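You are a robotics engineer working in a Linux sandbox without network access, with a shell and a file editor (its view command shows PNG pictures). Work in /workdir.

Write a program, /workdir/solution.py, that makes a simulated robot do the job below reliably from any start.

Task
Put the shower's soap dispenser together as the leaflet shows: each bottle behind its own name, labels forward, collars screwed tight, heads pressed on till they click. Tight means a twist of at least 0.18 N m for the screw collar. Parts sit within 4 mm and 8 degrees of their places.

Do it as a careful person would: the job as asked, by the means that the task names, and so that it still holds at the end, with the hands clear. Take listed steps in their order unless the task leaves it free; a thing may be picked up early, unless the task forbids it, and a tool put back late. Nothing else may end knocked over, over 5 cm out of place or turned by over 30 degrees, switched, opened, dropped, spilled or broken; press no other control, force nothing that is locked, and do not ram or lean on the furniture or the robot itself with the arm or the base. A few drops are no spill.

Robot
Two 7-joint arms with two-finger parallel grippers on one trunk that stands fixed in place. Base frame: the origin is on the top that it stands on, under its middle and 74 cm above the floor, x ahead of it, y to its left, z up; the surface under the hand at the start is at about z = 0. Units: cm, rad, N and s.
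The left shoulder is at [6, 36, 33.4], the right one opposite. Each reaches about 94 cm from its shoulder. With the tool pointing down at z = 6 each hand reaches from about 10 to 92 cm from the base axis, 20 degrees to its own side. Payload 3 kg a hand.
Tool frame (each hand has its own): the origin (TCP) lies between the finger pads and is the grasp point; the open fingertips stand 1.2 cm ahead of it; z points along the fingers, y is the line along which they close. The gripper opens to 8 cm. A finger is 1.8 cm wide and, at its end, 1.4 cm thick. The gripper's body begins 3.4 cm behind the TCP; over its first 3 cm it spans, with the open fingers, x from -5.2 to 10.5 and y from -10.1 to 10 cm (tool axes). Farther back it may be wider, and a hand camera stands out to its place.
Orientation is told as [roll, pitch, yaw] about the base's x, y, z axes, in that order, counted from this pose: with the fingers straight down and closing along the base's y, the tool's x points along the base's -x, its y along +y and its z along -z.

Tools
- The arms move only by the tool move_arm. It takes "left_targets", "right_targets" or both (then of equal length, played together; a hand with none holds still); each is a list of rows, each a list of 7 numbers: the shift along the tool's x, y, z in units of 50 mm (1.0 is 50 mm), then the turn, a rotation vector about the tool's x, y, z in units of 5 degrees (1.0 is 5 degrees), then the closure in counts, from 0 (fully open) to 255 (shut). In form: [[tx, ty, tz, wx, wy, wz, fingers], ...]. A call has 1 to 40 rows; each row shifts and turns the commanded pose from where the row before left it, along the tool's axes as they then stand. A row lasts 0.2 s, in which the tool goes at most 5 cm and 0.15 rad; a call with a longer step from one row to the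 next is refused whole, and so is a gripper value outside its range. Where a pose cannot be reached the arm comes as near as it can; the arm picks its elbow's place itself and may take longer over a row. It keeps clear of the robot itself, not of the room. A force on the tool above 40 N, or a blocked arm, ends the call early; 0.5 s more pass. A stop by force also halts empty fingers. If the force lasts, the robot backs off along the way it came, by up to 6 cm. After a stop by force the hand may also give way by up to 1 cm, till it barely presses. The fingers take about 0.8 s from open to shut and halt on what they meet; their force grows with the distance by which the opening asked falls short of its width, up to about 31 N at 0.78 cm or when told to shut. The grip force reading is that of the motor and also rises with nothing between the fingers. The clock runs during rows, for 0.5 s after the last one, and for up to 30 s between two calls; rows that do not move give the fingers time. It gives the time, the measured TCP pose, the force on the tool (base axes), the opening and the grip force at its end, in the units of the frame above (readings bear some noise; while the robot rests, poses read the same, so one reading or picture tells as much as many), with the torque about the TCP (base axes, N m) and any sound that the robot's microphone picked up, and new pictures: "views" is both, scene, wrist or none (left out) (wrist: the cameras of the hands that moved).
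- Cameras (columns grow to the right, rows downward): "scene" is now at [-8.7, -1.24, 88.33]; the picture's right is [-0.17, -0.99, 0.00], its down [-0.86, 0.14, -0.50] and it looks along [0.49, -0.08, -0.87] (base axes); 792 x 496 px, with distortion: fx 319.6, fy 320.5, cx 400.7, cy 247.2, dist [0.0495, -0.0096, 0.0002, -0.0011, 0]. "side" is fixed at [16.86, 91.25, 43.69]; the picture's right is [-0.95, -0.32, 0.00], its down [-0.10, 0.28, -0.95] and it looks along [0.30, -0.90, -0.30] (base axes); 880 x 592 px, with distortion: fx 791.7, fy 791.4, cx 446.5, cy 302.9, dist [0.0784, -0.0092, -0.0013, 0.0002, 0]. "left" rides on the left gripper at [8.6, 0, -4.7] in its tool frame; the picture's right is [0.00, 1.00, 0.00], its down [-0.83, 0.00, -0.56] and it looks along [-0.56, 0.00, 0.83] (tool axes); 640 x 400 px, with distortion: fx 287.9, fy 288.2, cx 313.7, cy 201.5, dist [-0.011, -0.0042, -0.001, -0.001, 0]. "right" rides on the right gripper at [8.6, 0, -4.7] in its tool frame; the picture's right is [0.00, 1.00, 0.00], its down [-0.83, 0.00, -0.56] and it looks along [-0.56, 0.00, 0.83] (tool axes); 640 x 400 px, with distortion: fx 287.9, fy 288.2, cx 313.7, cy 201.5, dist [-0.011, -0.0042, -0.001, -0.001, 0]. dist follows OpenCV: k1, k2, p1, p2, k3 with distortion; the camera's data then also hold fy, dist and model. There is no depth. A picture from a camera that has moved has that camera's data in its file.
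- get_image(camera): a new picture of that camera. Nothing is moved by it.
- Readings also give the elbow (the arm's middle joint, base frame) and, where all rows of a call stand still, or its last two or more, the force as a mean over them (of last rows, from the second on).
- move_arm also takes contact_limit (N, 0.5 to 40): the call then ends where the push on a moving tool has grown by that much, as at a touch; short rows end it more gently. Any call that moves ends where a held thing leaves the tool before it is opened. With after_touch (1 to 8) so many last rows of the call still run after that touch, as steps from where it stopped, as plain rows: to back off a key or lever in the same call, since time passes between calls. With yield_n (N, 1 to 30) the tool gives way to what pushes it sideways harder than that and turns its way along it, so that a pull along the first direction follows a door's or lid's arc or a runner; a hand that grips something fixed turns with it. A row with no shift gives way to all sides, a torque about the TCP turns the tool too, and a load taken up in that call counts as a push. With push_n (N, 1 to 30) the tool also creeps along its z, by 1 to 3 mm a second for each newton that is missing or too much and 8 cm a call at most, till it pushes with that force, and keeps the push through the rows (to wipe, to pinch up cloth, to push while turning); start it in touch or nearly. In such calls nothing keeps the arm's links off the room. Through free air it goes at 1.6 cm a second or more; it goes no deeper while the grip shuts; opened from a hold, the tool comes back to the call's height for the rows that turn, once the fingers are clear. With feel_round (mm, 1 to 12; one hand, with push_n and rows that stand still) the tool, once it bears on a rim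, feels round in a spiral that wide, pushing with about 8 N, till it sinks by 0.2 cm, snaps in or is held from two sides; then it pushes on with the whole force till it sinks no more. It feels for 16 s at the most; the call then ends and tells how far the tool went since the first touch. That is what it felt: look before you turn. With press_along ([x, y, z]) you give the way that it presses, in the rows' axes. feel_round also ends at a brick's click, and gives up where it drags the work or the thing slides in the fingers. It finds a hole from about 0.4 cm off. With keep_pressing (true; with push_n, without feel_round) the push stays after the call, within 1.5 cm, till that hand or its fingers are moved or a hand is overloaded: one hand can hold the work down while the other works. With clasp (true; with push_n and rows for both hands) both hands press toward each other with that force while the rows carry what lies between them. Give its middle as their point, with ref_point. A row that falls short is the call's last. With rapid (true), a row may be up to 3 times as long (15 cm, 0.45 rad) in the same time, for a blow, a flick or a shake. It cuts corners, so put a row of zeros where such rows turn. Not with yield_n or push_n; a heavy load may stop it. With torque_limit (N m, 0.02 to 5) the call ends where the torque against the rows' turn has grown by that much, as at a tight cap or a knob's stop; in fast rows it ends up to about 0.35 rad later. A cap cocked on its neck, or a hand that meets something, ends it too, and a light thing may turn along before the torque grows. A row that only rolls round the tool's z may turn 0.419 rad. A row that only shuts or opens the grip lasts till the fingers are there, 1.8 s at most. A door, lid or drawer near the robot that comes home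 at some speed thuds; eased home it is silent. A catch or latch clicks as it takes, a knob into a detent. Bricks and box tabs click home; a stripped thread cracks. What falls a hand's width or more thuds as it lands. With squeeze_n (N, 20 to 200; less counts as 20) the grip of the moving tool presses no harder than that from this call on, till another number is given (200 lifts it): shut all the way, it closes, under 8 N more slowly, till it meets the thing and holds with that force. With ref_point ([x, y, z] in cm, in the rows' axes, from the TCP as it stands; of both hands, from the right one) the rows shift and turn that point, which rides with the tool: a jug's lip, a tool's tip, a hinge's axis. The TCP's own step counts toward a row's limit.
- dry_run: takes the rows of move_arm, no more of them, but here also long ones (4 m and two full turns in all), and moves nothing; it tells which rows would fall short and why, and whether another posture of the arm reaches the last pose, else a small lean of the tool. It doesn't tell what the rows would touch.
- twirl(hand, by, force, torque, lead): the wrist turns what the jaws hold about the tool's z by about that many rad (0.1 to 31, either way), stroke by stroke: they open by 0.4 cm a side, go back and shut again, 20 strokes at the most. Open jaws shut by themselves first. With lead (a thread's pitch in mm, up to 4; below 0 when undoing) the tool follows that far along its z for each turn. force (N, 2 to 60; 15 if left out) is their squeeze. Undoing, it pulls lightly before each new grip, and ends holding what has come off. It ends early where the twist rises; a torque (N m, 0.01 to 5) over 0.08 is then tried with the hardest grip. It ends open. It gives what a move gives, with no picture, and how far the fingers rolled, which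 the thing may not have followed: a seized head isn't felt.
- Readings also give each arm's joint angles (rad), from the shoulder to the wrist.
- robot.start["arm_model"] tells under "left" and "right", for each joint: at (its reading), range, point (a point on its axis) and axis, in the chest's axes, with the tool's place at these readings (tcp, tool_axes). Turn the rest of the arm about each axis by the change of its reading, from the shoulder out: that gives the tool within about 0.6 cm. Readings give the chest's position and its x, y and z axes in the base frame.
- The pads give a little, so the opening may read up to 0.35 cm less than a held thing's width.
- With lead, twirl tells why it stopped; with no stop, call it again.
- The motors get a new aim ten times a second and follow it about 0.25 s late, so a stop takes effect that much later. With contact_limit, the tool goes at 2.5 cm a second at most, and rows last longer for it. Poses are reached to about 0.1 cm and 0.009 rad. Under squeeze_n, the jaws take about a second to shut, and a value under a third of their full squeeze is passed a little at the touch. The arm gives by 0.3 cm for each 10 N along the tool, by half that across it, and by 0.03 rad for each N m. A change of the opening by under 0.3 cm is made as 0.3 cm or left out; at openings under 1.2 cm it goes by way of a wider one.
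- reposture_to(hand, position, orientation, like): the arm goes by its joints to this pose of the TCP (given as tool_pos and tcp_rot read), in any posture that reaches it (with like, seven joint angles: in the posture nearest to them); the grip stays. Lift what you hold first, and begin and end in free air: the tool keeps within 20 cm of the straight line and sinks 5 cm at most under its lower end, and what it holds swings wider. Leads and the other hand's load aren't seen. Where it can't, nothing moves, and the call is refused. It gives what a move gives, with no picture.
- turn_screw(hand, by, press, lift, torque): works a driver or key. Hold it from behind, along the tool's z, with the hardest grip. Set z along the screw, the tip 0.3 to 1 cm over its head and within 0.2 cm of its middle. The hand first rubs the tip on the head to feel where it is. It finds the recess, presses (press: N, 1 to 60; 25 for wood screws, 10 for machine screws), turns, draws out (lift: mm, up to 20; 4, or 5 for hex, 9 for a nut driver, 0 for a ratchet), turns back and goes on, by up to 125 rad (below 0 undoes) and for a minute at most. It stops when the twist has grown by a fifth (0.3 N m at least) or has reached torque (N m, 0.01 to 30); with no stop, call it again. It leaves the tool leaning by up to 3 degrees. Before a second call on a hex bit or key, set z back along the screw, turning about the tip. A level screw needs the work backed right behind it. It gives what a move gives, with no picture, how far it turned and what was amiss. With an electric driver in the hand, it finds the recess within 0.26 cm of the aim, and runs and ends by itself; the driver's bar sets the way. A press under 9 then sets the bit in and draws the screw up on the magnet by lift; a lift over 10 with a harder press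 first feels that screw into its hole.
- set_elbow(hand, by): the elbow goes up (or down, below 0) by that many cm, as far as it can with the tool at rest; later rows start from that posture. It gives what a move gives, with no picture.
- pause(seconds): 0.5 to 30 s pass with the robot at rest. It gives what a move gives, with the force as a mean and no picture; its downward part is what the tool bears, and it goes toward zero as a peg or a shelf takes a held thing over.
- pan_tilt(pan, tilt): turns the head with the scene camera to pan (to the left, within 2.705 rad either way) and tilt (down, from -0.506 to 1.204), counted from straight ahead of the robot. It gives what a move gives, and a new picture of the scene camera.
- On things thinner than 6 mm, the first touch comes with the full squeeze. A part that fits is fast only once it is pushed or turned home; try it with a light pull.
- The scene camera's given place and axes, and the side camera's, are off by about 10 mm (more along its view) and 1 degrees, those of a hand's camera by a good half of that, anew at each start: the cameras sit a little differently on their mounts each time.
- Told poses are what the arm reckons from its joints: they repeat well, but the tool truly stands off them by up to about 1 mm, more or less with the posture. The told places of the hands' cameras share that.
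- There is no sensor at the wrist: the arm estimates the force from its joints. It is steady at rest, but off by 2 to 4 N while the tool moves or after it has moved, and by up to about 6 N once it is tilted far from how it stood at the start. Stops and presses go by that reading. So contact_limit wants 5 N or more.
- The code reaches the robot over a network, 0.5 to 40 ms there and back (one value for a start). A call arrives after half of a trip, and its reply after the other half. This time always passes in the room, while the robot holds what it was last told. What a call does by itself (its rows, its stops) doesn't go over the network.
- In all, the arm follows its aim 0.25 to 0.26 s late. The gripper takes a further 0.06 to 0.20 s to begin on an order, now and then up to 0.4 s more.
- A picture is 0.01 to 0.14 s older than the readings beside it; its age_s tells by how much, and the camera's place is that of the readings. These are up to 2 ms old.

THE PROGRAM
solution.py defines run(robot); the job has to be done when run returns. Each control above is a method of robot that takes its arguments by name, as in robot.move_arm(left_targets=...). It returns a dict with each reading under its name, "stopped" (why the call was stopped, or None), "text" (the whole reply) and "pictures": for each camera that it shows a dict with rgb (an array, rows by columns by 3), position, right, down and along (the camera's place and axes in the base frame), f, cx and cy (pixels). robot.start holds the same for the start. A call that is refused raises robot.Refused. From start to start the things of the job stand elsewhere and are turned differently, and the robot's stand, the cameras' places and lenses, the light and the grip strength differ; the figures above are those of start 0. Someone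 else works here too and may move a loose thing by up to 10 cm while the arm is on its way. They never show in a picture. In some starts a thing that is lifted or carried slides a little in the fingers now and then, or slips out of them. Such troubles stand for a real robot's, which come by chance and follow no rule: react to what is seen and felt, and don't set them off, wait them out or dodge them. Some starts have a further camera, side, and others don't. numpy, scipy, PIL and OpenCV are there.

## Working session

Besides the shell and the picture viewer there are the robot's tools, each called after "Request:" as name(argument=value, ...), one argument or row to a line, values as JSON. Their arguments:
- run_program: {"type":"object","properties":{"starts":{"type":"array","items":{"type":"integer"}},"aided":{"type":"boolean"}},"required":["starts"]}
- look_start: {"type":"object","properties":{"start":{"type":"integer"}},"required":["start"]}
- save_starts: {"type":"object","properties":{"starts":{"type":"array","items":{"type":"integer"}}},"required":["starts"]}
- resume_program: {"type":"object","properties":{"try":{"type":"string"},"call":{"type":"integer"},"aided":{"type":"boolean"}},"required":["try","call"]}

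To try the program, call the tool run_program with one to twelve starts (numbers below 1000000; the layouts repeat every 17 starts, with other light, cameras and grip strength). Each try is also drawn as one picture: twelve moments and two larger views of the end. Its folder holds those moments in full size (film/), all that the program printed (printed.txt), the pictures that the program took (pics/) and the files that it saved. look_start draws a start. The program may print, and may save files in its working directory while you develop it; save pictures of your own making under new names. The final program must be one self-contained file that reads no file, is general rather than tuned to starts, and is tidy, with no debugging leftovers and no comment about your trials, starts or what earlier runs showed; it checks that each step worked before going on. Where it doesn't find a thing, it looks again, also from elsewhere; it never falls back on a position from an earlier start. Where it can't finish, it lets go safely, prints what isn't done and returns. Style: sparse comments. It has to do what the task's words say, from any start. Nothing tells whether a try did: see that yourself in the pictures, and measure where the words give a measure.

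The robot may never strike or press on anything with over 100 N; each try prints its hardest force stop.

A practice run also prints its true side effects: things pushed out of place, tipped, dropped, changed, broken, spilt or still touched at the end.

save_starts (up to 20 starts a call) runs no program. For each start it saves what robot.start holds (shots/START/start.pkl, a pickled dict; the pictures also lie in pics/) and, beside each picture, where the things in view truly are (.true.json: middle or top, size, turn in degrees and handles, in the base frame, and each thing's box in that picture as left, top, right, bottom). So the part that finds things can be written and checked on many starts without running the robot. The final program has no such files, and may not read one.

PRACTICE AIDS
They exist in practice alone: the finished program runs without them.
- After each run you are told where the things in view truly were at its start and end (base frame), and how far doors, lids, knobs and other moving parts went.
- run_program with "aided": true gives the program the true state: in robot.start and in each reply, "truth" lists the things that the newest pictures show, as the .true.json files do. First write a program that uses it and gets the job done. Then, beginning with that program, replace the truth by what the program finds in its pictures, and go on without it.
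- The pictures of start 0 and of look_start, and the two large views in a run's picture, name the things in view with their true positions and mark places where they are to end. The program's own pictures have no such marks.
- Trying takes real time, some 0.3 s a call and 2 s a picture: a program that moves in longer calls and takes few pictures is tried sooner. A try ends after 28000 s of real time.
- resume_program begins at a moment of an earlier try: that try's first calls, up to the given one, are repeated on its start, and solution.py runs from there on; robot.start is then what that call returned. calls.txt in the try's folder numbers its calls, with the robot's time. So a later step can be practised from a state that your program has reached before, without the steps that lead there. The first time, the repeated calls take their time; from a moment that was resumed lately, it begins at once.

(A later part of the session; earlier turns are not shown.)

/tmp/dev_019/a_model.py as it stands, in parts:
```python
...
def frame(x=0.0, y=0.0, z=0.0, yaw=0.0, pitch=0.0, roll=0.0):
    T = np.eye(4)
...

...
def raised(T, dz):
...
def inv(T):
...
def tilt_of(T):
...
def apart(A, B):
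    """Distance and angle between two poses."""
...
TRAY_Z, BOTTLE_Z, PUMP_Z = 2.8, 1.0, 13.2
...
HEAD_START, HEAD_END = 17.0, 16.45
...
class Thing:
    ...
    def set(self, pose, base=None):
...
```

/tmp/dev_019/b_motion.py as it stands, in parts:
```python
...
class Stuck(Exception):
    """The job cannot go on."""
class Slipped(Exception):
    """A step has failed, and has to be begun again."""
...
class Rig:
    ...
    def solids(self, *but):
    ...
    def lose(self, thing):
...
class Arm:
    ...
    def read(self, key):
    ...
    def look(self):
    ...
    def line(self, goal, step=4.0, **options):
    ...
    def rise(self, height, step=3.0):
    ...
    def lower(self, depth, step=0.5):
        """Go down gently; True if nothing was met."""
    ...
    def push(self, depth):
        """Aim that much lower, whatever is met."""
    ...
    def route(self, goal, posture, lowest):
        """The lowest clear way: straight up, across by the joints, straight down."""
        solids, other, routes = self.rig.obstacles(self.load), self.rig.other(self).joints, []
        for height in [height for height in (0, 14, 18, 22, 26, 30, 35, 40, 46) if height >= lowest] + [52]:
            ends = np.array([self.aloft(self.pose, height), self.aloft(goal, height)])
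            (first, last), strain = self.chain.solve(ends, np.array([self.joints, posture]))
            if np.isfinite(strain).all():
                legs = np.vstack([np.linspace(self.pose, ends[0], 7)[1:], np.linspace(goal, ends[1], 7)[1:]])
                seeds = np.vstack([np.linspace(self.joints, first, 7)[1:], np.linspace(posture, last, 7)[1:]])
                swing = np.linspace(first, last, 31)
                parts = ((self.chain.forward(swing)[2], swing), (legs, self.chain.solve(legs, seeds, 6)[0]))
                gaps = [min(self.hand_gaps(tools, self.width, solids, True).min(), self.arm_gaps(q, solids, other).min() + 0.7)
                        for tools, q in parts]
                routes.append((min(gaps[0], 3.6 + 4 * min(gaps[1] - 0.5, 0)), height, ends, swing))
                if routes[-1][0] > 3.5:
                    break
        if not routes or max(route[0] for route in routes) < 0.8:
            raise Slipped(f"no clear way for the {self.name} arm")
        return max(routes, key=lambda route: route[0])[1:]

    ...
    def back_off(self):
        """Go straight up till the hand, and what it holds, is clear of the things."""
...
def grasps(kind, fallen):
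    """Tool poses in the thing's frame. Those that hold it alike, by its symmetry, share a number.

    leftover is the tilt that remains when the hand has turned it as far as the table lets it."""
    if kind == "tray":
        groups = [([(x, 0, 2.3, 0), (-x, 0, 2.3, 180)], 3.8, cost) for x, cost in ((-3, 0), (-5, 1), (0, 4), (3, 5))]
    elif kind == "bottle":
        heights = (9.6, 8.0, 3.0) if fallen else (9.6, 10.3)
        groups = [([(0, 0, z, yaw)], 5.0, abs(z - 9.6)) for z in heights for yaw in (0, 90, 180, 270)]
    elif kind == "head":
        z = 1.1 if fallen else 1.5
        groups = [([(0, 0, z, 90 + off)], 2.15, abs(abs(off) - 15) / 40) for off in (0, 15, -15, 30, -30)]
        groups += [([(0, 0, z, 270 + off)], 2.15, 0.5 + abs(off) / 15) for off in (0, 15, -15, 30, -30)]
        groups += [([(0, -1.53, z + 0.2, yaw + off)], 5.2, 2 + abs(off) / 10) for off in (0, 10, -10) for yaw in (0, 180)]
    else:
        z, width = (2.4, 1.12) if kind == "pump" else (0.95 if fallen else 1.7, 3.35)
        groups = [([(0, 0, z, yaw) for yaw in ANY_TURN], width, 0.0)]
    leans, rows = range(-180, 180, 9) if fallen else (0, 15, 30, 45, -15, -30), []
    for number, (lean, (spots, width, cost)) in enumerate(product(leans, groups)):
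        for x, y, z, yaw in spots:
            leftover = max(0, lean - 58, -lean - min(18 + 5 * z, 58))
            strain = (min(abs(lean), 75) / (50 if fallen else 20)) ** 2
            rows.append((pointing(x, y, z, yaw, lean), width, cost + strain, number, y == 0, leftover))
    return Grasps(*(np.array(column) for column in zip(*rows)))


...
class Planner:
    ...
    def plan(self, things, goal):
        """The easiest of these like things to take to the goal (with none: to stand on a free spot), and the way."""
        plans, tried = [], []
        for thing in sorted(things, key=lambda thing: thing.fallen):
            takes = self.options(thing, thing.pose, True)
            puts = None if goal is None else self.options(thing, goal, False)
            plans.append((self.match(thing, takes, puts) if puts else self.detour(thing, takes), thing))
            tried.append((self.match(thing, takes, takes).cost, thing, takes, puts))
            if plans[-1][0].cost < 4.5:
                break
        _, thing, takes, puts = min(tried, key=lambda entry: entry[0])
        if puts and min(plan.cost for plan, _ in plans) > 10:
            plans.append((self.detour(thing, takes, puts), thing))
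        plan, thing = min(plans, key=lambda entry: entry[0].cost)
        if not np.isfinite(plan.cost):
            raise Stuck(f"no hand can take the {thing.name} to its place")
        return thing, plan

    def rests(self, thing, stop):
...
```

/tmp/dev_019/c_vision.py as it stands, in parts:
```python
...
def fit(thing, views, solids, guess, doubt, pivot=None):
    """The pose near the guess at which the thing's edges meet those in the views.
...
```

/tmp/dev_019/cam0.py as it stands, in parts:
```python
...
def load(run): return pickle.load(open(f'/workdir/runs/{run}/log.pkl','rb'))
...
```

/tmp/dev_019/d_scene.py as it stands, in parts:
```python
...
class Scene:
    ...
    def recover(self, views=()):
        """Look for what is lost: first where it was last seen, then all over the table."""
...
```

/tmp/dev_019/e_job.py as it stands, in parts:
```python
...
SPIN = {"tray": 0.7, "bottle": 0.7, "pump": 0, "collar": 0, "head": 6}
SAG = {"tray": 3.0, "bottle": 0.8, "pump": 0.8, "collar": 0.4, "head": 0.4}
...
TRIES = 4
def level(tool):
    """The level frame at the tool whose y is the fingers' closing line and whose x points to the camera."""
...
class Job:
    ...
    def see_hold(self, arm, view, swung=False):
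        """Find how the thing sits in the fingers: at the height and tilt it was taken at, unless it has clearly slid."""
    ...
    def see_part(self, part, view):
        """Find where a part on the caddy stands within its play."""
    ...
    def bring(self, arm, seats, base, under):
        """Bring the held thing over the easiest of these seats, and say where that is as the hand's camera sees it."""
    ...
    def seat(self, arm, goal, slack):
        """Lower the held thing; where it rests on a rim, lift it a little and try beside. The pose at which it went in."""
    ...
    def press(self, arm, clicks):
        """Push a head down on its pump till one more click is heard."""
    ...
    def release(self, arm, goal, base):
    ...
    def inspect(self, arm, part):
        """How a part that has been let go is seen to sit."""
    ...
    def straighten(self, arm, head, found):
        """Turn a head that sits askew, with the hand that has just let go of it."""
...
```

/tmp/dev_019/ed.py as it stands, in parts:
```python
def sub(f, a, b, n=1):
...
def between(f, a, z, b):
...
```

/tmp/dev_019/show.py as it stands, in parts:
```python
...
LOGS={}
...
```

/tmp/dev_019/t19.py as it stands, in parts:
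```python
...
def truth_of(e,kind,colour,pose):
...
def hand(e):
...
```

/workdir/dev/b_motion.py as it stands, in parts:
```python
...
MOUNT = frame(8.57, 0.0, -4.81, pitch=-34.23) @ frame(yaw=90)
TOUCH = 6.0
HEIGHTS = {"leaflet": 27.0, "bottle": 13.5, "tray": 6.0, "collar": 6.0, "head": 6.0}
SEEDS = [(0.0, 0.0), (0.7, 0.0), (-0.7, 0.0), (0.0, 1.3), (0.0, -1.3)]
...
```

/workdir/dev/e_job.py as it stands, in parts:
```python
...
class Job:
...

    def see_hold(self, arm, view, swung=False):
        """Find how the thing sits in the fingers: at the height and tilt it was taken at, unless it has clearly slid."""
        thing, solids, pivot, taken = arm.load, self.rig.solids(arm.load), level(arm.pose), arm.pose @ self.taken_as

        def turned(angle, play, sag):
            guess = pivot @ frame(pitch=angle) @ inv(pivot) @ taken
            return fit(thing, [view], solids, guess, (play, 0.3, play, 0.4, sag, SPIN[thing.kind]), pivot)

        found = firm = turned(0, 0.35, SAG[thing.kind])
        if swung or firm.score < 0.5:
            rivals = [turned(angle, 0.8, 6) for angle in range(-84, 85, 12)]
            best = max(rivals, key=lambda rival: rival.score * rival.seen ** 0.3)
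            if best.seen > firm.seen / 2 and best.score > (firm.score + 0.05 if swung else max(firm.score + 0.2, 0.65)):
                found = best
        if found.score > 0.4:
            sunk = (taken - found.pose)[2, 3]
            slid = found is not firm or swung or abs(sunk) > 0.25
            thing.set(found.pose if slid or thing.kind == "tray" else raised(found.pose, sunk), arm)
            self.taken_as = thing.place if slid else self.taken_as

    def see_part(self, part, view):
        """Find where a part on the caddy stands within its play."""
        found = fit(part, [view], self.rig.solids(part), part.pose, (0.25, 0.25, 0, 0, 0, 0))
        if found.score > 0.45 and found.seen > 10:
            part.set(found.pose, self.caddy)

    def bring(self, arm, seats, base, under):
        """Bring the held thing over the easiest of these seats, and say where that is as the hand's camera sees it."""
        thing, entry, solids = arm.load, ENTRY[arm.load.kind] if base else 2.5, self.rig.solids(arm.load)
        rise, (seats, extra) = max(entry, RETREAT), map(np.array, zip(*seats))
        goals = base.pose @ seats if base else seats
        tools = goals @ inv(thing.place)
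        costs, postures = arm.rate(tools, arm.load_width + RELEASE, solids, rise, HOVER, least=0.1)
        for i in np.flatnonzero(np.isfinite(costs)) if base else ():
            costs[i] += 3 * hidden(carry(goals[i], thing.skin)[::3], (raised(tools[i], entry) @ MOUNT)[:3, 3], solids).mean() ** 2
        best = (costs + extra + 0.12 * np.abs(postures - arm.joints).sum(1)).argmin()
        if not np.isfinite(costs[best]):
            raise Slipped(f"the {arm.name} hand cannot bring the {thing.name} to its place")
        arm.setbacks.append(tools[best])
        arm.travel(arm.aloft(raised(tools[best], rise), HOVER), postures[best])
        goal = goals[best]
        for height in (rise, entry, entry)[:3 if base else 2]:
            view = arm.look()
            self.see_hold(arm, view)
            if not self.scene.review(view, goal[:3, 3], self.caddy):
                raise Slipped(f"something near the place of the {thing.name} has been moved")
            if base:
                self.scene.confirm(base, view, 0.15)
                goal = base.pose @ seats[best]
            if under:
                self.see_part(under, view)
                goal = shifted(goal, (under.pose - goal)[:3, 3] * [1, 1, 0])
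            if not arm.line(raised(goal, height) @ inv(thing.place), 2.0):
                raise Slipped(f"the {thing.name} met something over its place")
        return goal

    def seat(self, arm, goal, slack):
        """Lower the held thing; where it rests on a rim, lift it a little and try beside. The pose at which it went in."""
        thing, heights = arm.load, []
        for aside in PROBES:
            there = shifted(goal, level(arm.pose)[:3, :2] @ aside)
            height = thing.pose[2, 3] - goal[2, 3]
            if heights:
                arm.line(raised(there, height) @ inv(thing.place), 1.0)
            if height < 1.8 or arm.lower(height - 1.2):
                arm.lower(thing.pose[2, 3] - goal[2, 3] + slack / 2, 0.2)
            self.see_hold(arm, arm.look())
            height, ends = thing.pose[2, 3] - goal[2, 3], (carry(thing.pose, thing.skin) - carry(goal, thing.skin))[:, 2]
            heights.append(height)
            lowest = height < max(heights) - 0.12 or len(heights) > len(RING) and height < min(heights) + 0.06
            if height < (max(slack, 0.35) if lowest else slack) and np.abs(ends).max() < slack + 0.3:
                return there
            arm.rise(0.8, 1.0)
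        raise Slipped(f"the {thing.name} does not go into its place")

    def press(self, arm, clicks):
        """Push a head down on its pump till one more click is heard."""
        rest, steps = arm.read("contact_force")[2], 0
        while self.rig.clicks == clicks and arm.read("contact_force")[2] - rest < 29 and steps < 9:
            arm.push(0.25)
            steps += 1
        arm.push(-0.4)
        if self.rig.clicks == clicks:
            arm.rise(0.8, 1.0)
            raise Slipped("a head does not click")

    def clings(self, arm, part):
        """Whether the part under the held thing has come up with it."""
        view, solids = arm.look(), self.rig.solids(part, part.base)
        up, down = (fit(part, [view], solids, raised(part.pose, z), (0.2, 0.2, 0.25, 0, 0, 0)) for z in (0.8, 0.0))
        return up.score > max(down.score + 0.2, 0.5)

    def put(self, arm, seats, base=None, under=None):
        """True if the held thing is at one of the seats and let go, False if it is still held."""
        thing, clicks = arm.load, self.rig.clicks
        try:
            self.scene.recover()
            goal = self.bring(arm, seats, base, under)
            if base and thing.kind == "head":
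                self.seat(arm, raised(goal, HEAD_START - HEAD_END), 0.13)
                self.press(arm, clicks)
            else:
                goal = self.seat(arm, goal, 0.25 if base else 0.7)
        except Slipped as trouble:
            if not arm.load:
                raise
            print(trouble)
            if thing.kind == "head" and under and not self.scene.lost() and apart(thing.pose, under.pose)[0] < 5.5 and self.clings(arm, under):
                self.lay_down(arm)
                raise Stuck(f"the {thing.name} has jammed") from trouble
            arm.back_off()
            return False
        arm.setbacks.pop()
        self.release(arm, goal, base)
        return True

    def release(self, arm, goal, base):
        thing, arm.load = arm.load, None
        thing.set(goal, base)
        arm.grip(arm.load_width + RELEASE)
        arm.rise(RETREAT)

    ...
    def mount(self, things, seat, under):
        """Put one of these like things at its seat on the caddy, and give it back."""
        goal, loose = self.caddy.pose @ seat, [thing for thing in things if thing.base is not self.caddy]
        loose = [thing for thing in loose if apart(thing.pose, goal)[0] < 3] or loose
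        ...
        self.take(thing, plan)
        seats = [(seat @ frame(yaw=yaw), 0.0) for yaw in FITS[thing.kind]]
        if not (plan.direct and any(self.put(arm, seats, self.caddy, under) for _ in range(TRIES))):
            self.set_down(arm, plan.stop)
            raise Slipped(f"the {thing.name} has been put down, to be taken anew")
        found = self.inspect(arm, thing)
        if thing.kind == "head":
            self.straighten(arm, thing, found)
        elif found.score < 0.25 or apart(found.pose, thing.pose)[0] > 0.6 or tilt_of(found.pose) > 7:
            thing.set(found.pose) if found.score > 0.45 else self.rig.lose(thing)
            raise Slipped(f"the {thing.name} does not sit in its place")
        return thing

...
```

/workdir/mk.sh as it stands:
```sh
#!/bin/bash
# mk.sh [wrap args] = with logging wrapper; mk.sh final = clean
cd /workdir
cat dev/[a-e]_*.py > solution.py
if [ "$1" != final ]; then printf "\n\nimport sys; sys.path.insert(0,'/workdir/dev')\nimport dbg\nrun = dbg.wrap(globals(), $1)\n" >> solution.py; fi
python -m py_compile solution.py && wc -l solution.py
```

```bash
cd /workdir/dev && cat t19.py | head -30; cat > t38.py <<'E'
"""firm score vs best tilted rival for held things"""
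from t19 import *
np.set_printoptions(precision=2,suppress=True,linewidth=170)
R=collections.defaultdict(list)
for d in sorted(glob.glob('/workdir/runs/01[569]_*')):
    run=os.path.basename(d);look(run,0);taken=None
    for n,e in enumerate(LOGS[run]):
        held=[t for t in e['things'] if t[3]=='Arm']
        if not held: taken=None;continue
        k,c,pose,_=held[0];P=hand(e)
        if taken is None: taken=inv(P)@pose
        if run=='019_start5' and n>120: break
        v,T,_=look(run,n);th=[t for t in T if t.b=='Arm'][0];sol=[s for u in T if u is not th for s in u.solids()]
        t=truth_of(e,k,c,P@taken)
        if t is None: continue
        pv=level(P)
        f=lambda a,play,sag: fit(th,[v],sol,pv@frame(pitch=a)@inv(pv)@P@taken,(play,.3,play,.4,sag,SPIN[k]),pv)
        firm=f(0,.35,SAG[k]);row=[t.tilt,firm.score,firm.seen,0,0,0]
        if firm.score<.62:
            best=max([f(a,.8,6) for a in range(-48,49,12)],key=lambda r:r.score*r.seen**.3);row[3:]=best.score,best.seen,tilt_of(best.pose)
            if best.score>firm.score+.1: print(run,n,k,np.array(row),'z',round(pose[2,3],1),flush=True)
        R[k].append(row)
    del LOGS[run]
for k,r in R.items():
    r=np.array(r);print(k,len(r),np.percentile(r[r[:,0]<5,1],[1,5,25,50]))
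E
timeout 570 python t38.py 2>&1 | cut -c1-120 | tail -70
```

```text
"""errors of every logged fit along the hand's horizontal x and y"""
from show import *
import collections
def truth_of(e,kind,colour,pose):
    c=[t for t in true_things(globals(),e['reply'].get('truth',[])) if t.kind==kind and t.colour==colour]
    if not c: return None
    t=min(c,key=lambda t:np.linalg.norm((t.pose-pose)[:3,3]))
    return t if np.linalg.norm((t.pose-pose)[:3,3])<1 else None
def hand(e):
    h=e['hand'];r=e['reply'];ro,p,y=np.degrees(r[h+'_tcp_rot']);return frame(*r[h+'_tool_pos'],y,p,ro)@DOWN
def axes(P):
    y=P[:3,1];x=np.cross(y,-UP);return np.array([x,y,UP])
if __name__=='__main__':
  S=collections.defaultdict(list)
  for d in sorted(glob.glob(f'/workdir/runs/{sys.argv[1]}_*')):
    run=os.path.basename(d);look(run,0)
    for e in LOGS[run]:
        P=hand(e);A=axes(P)
        if P[2,2]>-.99: continue
        for k,c,guess,doubt,pivot,pose,score in e['fits']:
            t=truth_of(e,k,c,pose)
            if t is None or score<.4: continue
            rel=A@(pose-P)[:3,3]
            if pivot is not None:
                S[k,'hold slid' if doubt[2]>.5 else 'hold firm'].append((run,e['hand'],*(A@(pose-t.pose)[:3,3])))
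                if doubt[2]<.5: S[k,'hold mech'].append((run,e['hand'],*(A@(guess-t.pose)[:3,3])))
            elif doubt[0]<.3: S[k,'part'].append((run,e['hand'],*(A@(pose-t.pose)[:3,3])))
            elif k=='caddy': S[k,'caddy'].append((run,e['hand'],*(A@(pose-t.pose)[:3,3])))
            elif np.hypot(*rel[:2])<4: S[k,'pick '+('low' if P[2,3]-pose[2,3]-grasps(k).tools[0][2,3]<3.5 else 'high')].append((run,e['hand'],*(A@(pose-t.pose)[:3,3])))
    del LOGS[run]
015_start12 129 head [  1.     0.61 151.     0.73 152.     0.51] z 6.0
015_start12 130 head [  2.     0.62 150.     0.73 152.     0.52] z 2.3
015_start5 12 tray [  0.     0.56 498.     0.67 472.     0.18] z 12.7
015_start5 13 tray [  0.     0.56 498.     0.66 472.     0.62] z 8.9
015_start5 52 pump [  0.     0.5  144.     0.61 124.     0.2 ] z 25.5
015_start5 76 collar [  1.     0.09  69.     0.28 102.    36.34] z 12.6
015_start5 98 head [ 0.    0.52 83.    0.69 97.    1.81] z 22.4
015_start5 99 head [ 2.    0.53 87.    0.68 96.    0.05] z 22.5
015_start5 100 head [ 2.    0.49 83.    0.67 98.    0.09] z 18.7
015_start5 106 head [  0.     0.44 119.     0.58 119.     0.63] z -0.0
015_start5 109 head [ 0.    0.58 41.    0.72 76.    3.9 ] z 22.4
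015_start5 110 head [ 4.    0.59 41.    0.76 75.    0.36] z 22.4
015_start8 81 collar [ 2.    0.58 99.    0.7  99.    1.79] z 14.8
015_start8 82 collar [ 9.    0.47 74.    0.86 84.    9.55] z 13.6
015_start8 83 collar [  3.     0.29 107.     0.69 117.     4.09] z 18.7
015_start8 84 collar [  3.     0.3  107.     0.7  118.     4.04] z 18.7
015_start8 85 collar [  3.     0.28 106.     0.7  117.     4.03] z 18.5
015_start8 86 collar [ 0.    0.43 75.    0.81 78.    1.19] z 12.8
015_start8 96 head [ 0.    0.44 49.    0.72 37.   14.28] z 22.5
015_start8 97 head [ 1.    0.44 49.    0.74 37.   14.82] z 22.4
015_start8 98 head [ 1.    0.49 52.    0.65 40.   14.94] z 18.8
016_start1 103 head [ 3.    0.61 64.    0.73 61.    3.17] z 17.2
016_start1 157 head [ 5.    0.52 47.    0.64 78.    0.52] z 18.2
016_start1 158 head [ 5.    0.4  61.    0.5  65.    5.86] z 17.3
016_start1 165 head [ 5.    0.52 48.    0.63 56.    4.36] z 17.3
016_start12 85 collar [ 6.    0.43 93.    0.66 96.    3.46] z 13.1
016_start12 86 collar [ 2.    0.42 92.    0.71 93.    0.11] z 13.2
016_start12 87 collar [ 0.    0.5  82.    0.79 81.    0.94] z 12.8
016_start12 109 head [  0.     0.38  98.     0.54 125.     3.94] z 17.2
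016_start12 167 head [  3.     0.48  90.     0.59 101.     0.16] z 17.4
016_start12 168 head [  3.     0.29 113.     0.58 104.     0.54] z 17.5
016_start12 170 head [  3.     0.49  89.     0.61 102.     0.39] z 17.4
016_start13 16 tray [  0.     0.51 429.     0.63 418.     0.12] z 3.2
016_start13 48 pump [  0.     0.61 117.     0.75 115.     1.68] z 25.5
016_start13 61 pump [ 0.    0.22 71.    0.46 71.   11.77] z 13.1
016_start13 105 head [ 0.    0.54 75.    0.66 74.    1.19] z 22.5
016_start13 106 head [ 1.    0.51 83.    0.67 86.    5.33] z 18.3
016_start13 117 head [ 4.    0.41 80.    0.57 83.    0.27] z 17.3
016_start13 122 head [ 4.    0.43 82.    0.57 84.    0.42] z 22.5
016_start13 132 head [ 4.    0.44 73.    0.56 85.    0.41] z 17.3
016_start13 134 head [ 4.    0.41 81.    0.56 83.    0.22] z 17.3
016_start13 135 head [ 4.    0.42 81.    0.57 81.    0.34] z 17.3
016_start13 138 head [ 4.    0.41 81.    0.56 84.    0.26] z 22.5
016_start13 155 head [ 4.    0.45 82.    0.6  80.    0.11] z 22.5
016_start13 156 head [ 4.    0.46 81.    0.59 80.    0.72] z 22.5
016_start13 166 head [ 5.    0.38 79.    0.57 85.    1.04] z 17.2
016_start16 67 collar [ 9.    0.43 72.    0.77 72.    9.78] z 13.1
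016_start16 68 collar [ 5.    0.37 65.    0.5  66.    7.95] z 13.5
016_start16 69 collar [ 5.    0.46 70.    0.58 73.    7.9 ] z 13.1
016_start16 70 collar [ 5.    0.46 71.    0.57 74.    7.87] z 12.8
016_start5 59 pump [ 0.    0.14 62.    0.32 29.   48.46] z 13.2
016_start5 76 collar [ 7.    0.23 71.    0.39 79.   10.81] z 12.8
016_start9 14 tray [  0.     0.62 463.     0.72 461.     0.31] z 8.8
016_start9 16 tray [  0.     0.61 410.     0.74 408.     0.47] z 2.9
019_start2 69 pump [ 0.    0.29 76.    0.39 54.    0.18] z 13.2
019_start2 98 collar [ 3.    0.45 82.    0.59 83.    2.13] z 13.2
019_start2 116 head [ 0.    0.57 75.    0.75 77.   11.8 ] z 17.1
019_start5 19 tray [  4.     0.51 472.     0.62 499.     4.62] z 12.7
019_start5 20 tray [  4.     0.5  472.     0.61 476.     2.38] z 8.8
019_start5 23 tray [  2.     0.51 476.     0.62 489.     1.69] z 3.5
019_start5 67 pump [ 0.    0.2  77.    0.34 40.   35.74] z 13.2
019_start5 81 collar [ 0.    0.    0.    0.28 71.   11.47] z 18.7
019_start5 82 collar [ 0.    0.    0.    0.27 92.   10.56] z 18.7
019_start5 83 collar [  0.     0.     0.     0.23 149.    36.28] z 18.5
019_start8 90 collar [ 4.    0.57 83.    0.82 87.    2.78] z 13.2
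tray 106 [0.5  0.51 0.65 0.72]
bottle 286 [0.61 0.7  0.76 0.81]
pump 255 [0.25 0.38 0.54 0.6 ]
collar 265 [0.05 0.38 0.57 0.65]
head 595 [0.41 0.47 0.54 0.66]
```

```bash
cd /workdir; grep -n -B6 -A22 "v81 turned" runs/019_start5/log.txt | grep -v "follow caddy" | cut -c1-140 | head -34; grep -h "> take" runs/01[69]_*/log.txt | awk '{for(i=1;i<=NF;i++){if($i=="take")k=($(i+2)=="bottle"?"bottle":$(i+1)); if($i=="rel")r=$(i+1)}; print k,r}' | sort | uniq -c
```

```text
159-[ 571.4 c301]     v78 inspect collar s0.89 n66 moved 0.08/0.0 err -0.02 -0.08 -0.05 yaw 0.2 tilt 0/0.0
160-[ 571.4 c301]     v78 inspect collar s0.91 n62 moved 0.07/0.1 err -0.03 -0.10 -0.09 yaw 0.2 tilt 0/0.1
161-[ 571.4 c301] > take collar left cost 5.6 at [ 34.4 -33.2   0. ] lean 15 tilt 0 rel -15 w 3.35 direct True
162-[ 585.4 c306]     v79 follow collar s1.00 n72 moved 0.08/0.0 err 0.11 0.07 0.00 yaw 0.0 tilt 0/0.0
163-[ 590.1 c310]     v80 follow collar s0.83 n107 moved 0.20/0.0 err 0.30 0.07 0.00 yaw 0.0 tilt 0/0.0
164-[ 594.9 c314] > put 24
165:[ 600.2 c318]     v81 turned collar s0.00 n0 moved 0.00/0.0 err 0.24 0.22 -0.01 yaw 0.1 tilt 0/0.5
166-[ 600.2 c318]     v81 see_part orange bottle s0.65 n111 moved 0.06/0.0 err 0.05 0.20 -0.00 yaw 0.2 tilt 0/0.0
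167-[ 603.3 c320]     v82 turned collar s0.00 n0 moved 0.00/0.0 err 0.25 0.15 -0.01 yaw 0.1 tilt 0/0.3
168-[ 603.3 c320]     v82 see_part orange bottle s0.67 n109 moved 0.02/0.0 err 0.07 0.20 -0.00 yaw 0.2 tilt 0/0.0
169-[ 606.3 c322]     v83 turned collar s0.00 n0 moved 0.00/0.0 err 0.26 0.22 0.00 yaw 0.1 tilt 0/0.3
170-[ 606.3 c322]     v83 see_part orange bottle s0.62 n111 moved 0.01/0.0 err 0.07 0.19 -0.00 yaw 0.2 tilt 0/0.0
171-[ 613.0 c325]   lowered collar z 12.75 short 0.18 F [-0.1, -0.3, 2.5]
172-[ 613.9 c326]     v84 turned collar s0.16 n84 moved 0.14/0.0 err 0.20 0.11 -0.09 yaw 0.1 tilt 1/0.3
173-[ 613.9 c326] > release tcp z 14.44 over seat 0.04 tilt 0 floor 12.7
174-[ 618.1 c329]     v85 inspect collar s0.93 n74 moved 0.03/0.0 err 0.09 0.11 0.00 yaw 0.2 tilt 0/0.0
175-[ 618.1 c329]     v85 inspect collar s0.93 n74 moved 0.03/0.1 err 0.09 0.11 0.01 yaw 0.2 tilt 0/0.1
176-[ 618.1 c329] > screw 
178-[ 627.6 c334]     v86 see_part collar s0.92 n70 moved 0.12/0.0 err 0.01 0.01 -0.00 yaw -0.4 tilt 0/0.0
180-[ 629.7 c336]     v87 see_part collar s0.88 n78 moved 0.04/0.0 err 0.00 -0.06 -0.00 yaw -0.5 tilt 0/0.0
181-[ 700.0 c339]   TEXT twirl fingers rolled: 18.5 / strokes: 7 [[0.311, 0.813, 0.798, 1.639, -0.682, 0.991, -3.278]]
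182-[ 700.0 c339]    twirl left stopped: None heard: None [45.02, -19.72, 14.27] [-0.7, -0.8, -0.5] 5.11
183-[ 723.0 c340]   TEXT twirl fingers rolled: 0.559 / strokes: 2 / stopped: the twist at the wrist rose to the torque asked for [[0.609, 0.
184-[ 723.0 c340]    twirl left stopped: the twist at the wrist rose to the torque asked for heard: None [45.02, -19.82, 14.19] [-0.5, 0.2, 
185-[ 724.9 c342]     v88 inspect collar s0.93 n64 moved 0.06/0.0 err 0.00 -0.02 -0.05 yaw -0.5 tilt 0/0.0
186-[ 724.9 c342]     v88 inspect collar s0.93 n64 moved 0.05/0.3 err 0.00 -0.02 -0.05 yaw -0.5 tilt 0/0.3
187-[ 724.9 c342] > take collar right cost 9.0 at [ 32.4 -43.    0. ] lean 30 tilt 0 rel 30 w 3.35 direct True
     39 bottle 
      1 bottle -15
      6 bottle 0
      2 bottle 15
     50 collar 
      2 collar -15
      7 collar 0
      1 collar 30
     15 head 
      3 head -15
      4 head 0
      4 head 15
      2 head 162
      4 head 30
      3 head 45
     36 pump 
      1 pump -15
      8 pump 0
     12 tray 
      4 tray 0
```

```bash
cd /workdir/dev && cat ed.py && python - <<'E'
from ed import *
sub(B,'''            strain = (min(abs(lean), 75) / (50 if fallen else 20)) ** 2
''','''            strain = (min(abs(lean), 75) / (50 if fallen else 20 if lean > 0 else 12)) ** 2
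''')
sub(B,'''            if np.isfinite(strain).all():
                legs =''','''            if ends[0, 2, 3] < self.pose[2, 3] + 0.3:
                first, strain[0] = self.joints, 0.0
            if np.isfinite(strain).all():
                legs =''')
sub(B,'''        if not np.isfinite(plan.cost):
            raise Stuck(f"no hand can take the {thing.name} to its place")
''','''        if not np.isfinite(plan.cost):
            self.rig.lose(thing)
            raise Slipped(f"no hand can take the {thing.name} from where it seems to be")
''')
between(E,'''    def see_hold(self''','''    def see_part(''','''    def see_hold(self, arm, view, swung=False):
        """Find how the thing sits in the fingers: as it was taken, unless it has clearly slid. True if it has tilted."""
        thing, solids, pivot, taken = arm.load, self.rig.solids(arm.load), level(arm.pose), arm.pose @ self.taken_as

        def turned(angle, play, sag):
            guess = pivot @ frame(pitch=angle) @ inv(pivot) @ taken
            return fit(thing, [view], solids, guess, (play, 0.3, play, 0.4, sag, SPIN[thing.kind]), pivot)

        found = firm = turned(0, 0.35, SAG[thing.kind])
        if swung or firm.score < 0.5:
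            rivals = [turned(angle, 0.8, 6) for angle in range(-84, 85, 12)]
            best = max(rivals, key=lambda rival: rival.score * rival.seen ** 0.3)
            if best.seen > firm.seen / 2 and best.score > (firm.score + 0.05 if swung else max(firm.score + 0.15, 0.6)):
                found = best
        if found.score > 0.4:
            sunk = (taken - found.pose)[2, 3]
            slid = found is not firm or swung or abs(sunk) > 0.25
            thing.set(found.pose if slid or thing.kind == "tray" else raised(found.pose, sunk), arm)
            self.taken_as = thing.place if slid else self.taken_as
        return found is not firm and tilt_of(inv(taken) @ found.pose) > 6

''')
sub(E,'''            self.see_hold(arm, view)
            if not self.scene.review''','''            if self.see_hold(arm, view) and base:
                raise Slipped(f"the {thing.name} has tilted in the fingers")
            if not self.scene.review''')
sub(E,'''            self.see_hold(arm, arm.look())
            height, ends''','''            tilted = self.see_hold(arm, arm.look())
            height, ends''')
sub(E,'''                return there
            arm.rise(0.8, 1.0)
        raise''','''                return there
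            arm.rise(0.8, 1.0)
            if tilted:
                break
        raise''')
between(E,'''    def press(self''','''    def release(''','''    def press(self, arm, clicks):
        """Push a head down till one more click is heard. One that has not entered does not give at all."""
        head, rest, top = arm.load, arm.read("contact_force")[2], arm.pose[2, 3]
        for _ in range(10):
            most = 29 if arm.pose[2, 3] < top - 0.06 else 13
            if self.rig.clicks > clicks or arm.read("contact_force")[2] - rest > most or head.pose[2, 3] < HEAD_END - 0.5:
                break
            arm.push(0.25)
        arm.line(arm.pose)
        return self.rig.clicks > clicks

    def clings(self, arm):
        """Lift a head off its pump; True, and down again, if the bottle has come up with it."""
        bottle = min(self.scene.bottles.values(), key=lambda bottle: apart(bottle.pose, arm.load.pose)[0])
        lift = HEAD_START + 2.0 - arm.load.pose[2, 3]
        if apart(raised(bottle.pose, HEAD_START - BOTTLE_Z), arm.load.pose)[0] > 1.5 or not arm.rise(lift, 1.0):
            return False
        view, solids = arm.look(), self.rig.solids(*[thing for thing in self.rig.things if thing.base is self.caddy])
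        up, down = (fit(bottle, [view], solids, raised(bottle.pose, z), (0.2, 0.2, z / 3, 1, 1, 1)) for z in (2.0, 0.0))
        if up.score < max(down.score + 0.15, 0.45) or up.pose[2, 3] < BOTTLE_Z + 0.7:
            return False
        arm.lower(lift + 0.5, 0.2)
        return True

    def put(self, arm, seats, base=None, under=None):
        """True if the held thing is at one of the seats and let go, False if it is still held."""
        thing, clicks, goal = arm.load, self.rig.clicks, None
        snaps = base and thing.kind == "head"
        try:
            self.scene.recover()
            goal = self.bring(arm, seats, base, under)
            if snaps:
                self.seat(arm, raised(goal, HEAD_START - HEAD_END), 0.13)
                if not self.press(arm, clicks):
                    raise Slipped("a head does not click")
            else:
                goal = self.seat(arm, goal, 0.25 if base else 0.7)
        except Slipped as trouble:
            if not arm.load:
                raise
            print(trouble)
            if not (snaps and goal is not None and self.clings(arm)):
                arm.back_off()
                return False
            if not self.press(arm, clicks):
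                self.release(arm, goal, base)
                raise Stuck("a head has jammed") from trouble
        arm.setbacks.pop()
        self.release(arm, goal, base)
        return True

''')
sub(E,'''        if not (plan.direct and any(self.put(arm, seats, self.caddy, under) for _ in range(TRIES))):
''','''        tries = plan.direct * (1 if thing.kind == "head" else TRIES)
        if not any(self.put(arm, seats, self.caddy, under) for _ in range(tries)):
''')
sub(E,'''        found = self.inspect(arm, thing)
        if thing.kind == "head":
            self.straighten(arm, thing, found)
        elif found.score < 0.25 or apart(found.pose, thing.pose)[0] > 0.6 or tilt_of(found.pose) > 7:
''','''        found = self.inspect(arm, thing)
        off = (found.pose - thing.pose)[:3, 3]
        if thing.kind == "head":
            self.straighten(arm, thing, found)
        elif found.score < 0.25 or max(np.hypot(*off[:2]), off[2]) > 0.6 or tilt_of(found.pose) > 7:
''')
E
grep -n "def push" -A4 b_motion.py
```

```text
def sub(f, a, b, n=1):
    s=open(f).read()
    assert s.count(a)>=1, (f, a[:60])
    assert n!=1 or s.count(a)==1, (f, 'many', a[:60])
    open(f,'w').write(s.replace(a,b))
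def between(f, a, z, b):
    s=open(f).read(); i=s.index(a); j=s.index(z,i) if z else len(s)
    open(f,'w').write(s[:i]+b+s[j:])
A,B,C,D,E=[f'/workdir/dev/{n}.py' for n in ('a_model','b_motion','c_vision','d_scene','e_job')]
G='/workdir/dev/dbg.py'
181:    def push(self, depth):
182-        """Aim that much lower, whatever is met."""
183-        self.check_load(self.send(self.rows(between(self.pose, raised(self.pose, -depth), 0.2))))
184-
185-    def can_reach(self, *goals):
```

```bash
cd /workdir/dev && python - <<'E'
from ed import *
between(E,'''    def press(self''','''    def put(''','''    def press(self, arm, clicks):
        """Push a head down till one more click is heard. One that has not entered does not give at all."""
        rest, top, force = arm.read("contact_force")[2], arm.pose[2, 3], 0.0
        for _ in range(10):
            gives = arm.pose[2, 3] < top - 0.06
            if self.rig.clicks > clicks or force > (29 if gives else 13) or arm.load.pose[2, 3] < HEAD_END - 0.5:
                break
            arm.push(0.25)
            force = arm.read("contact_force")[2] - rest
        arm.push(-GIVE * force)
        return self.rig.clicks > clicks

    def clings(self, arm):
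        """Lift a head off its pump; True, and down again, if the bottle has come up with it."""
        bottle = min(self.scene.bottles.values(), key=lambda bottle: apart(bottle.pose, arm.load.pose)[0])
        arm.rise(max(HEAD_START + 2.0 - arm.load.pose[2, 3], 0.0), 1.0)
        view, solids = arm.look(), self.rig.solids(*[thing for thing in self.rig.things if thing.base is self.caddy])
        up, down = (fit(bottle, [view], solids, raised(bottle.pose, z), (0.2, 0.2, z / 3, 1, 1, 1)) for z in (2.0, 0.0))
        if up.score < max(down.score + 0.15, 0.45) or up.pose[2, 3] < BOTTLE_Z + 0.7:
            return False
        arm.lower(2.4, 0.2)
        return True

''')
sub(B,"TOUCH = 6.0\n","TOUCH, GIVE = 6.0, 0.03\n")
E
cd .. && ./mk.sh "drops=('bottle','pump','collar','head'),column=True,seed=0" && cp -r dev /tmp/dev_020
```

```text
1605 solution.py
```

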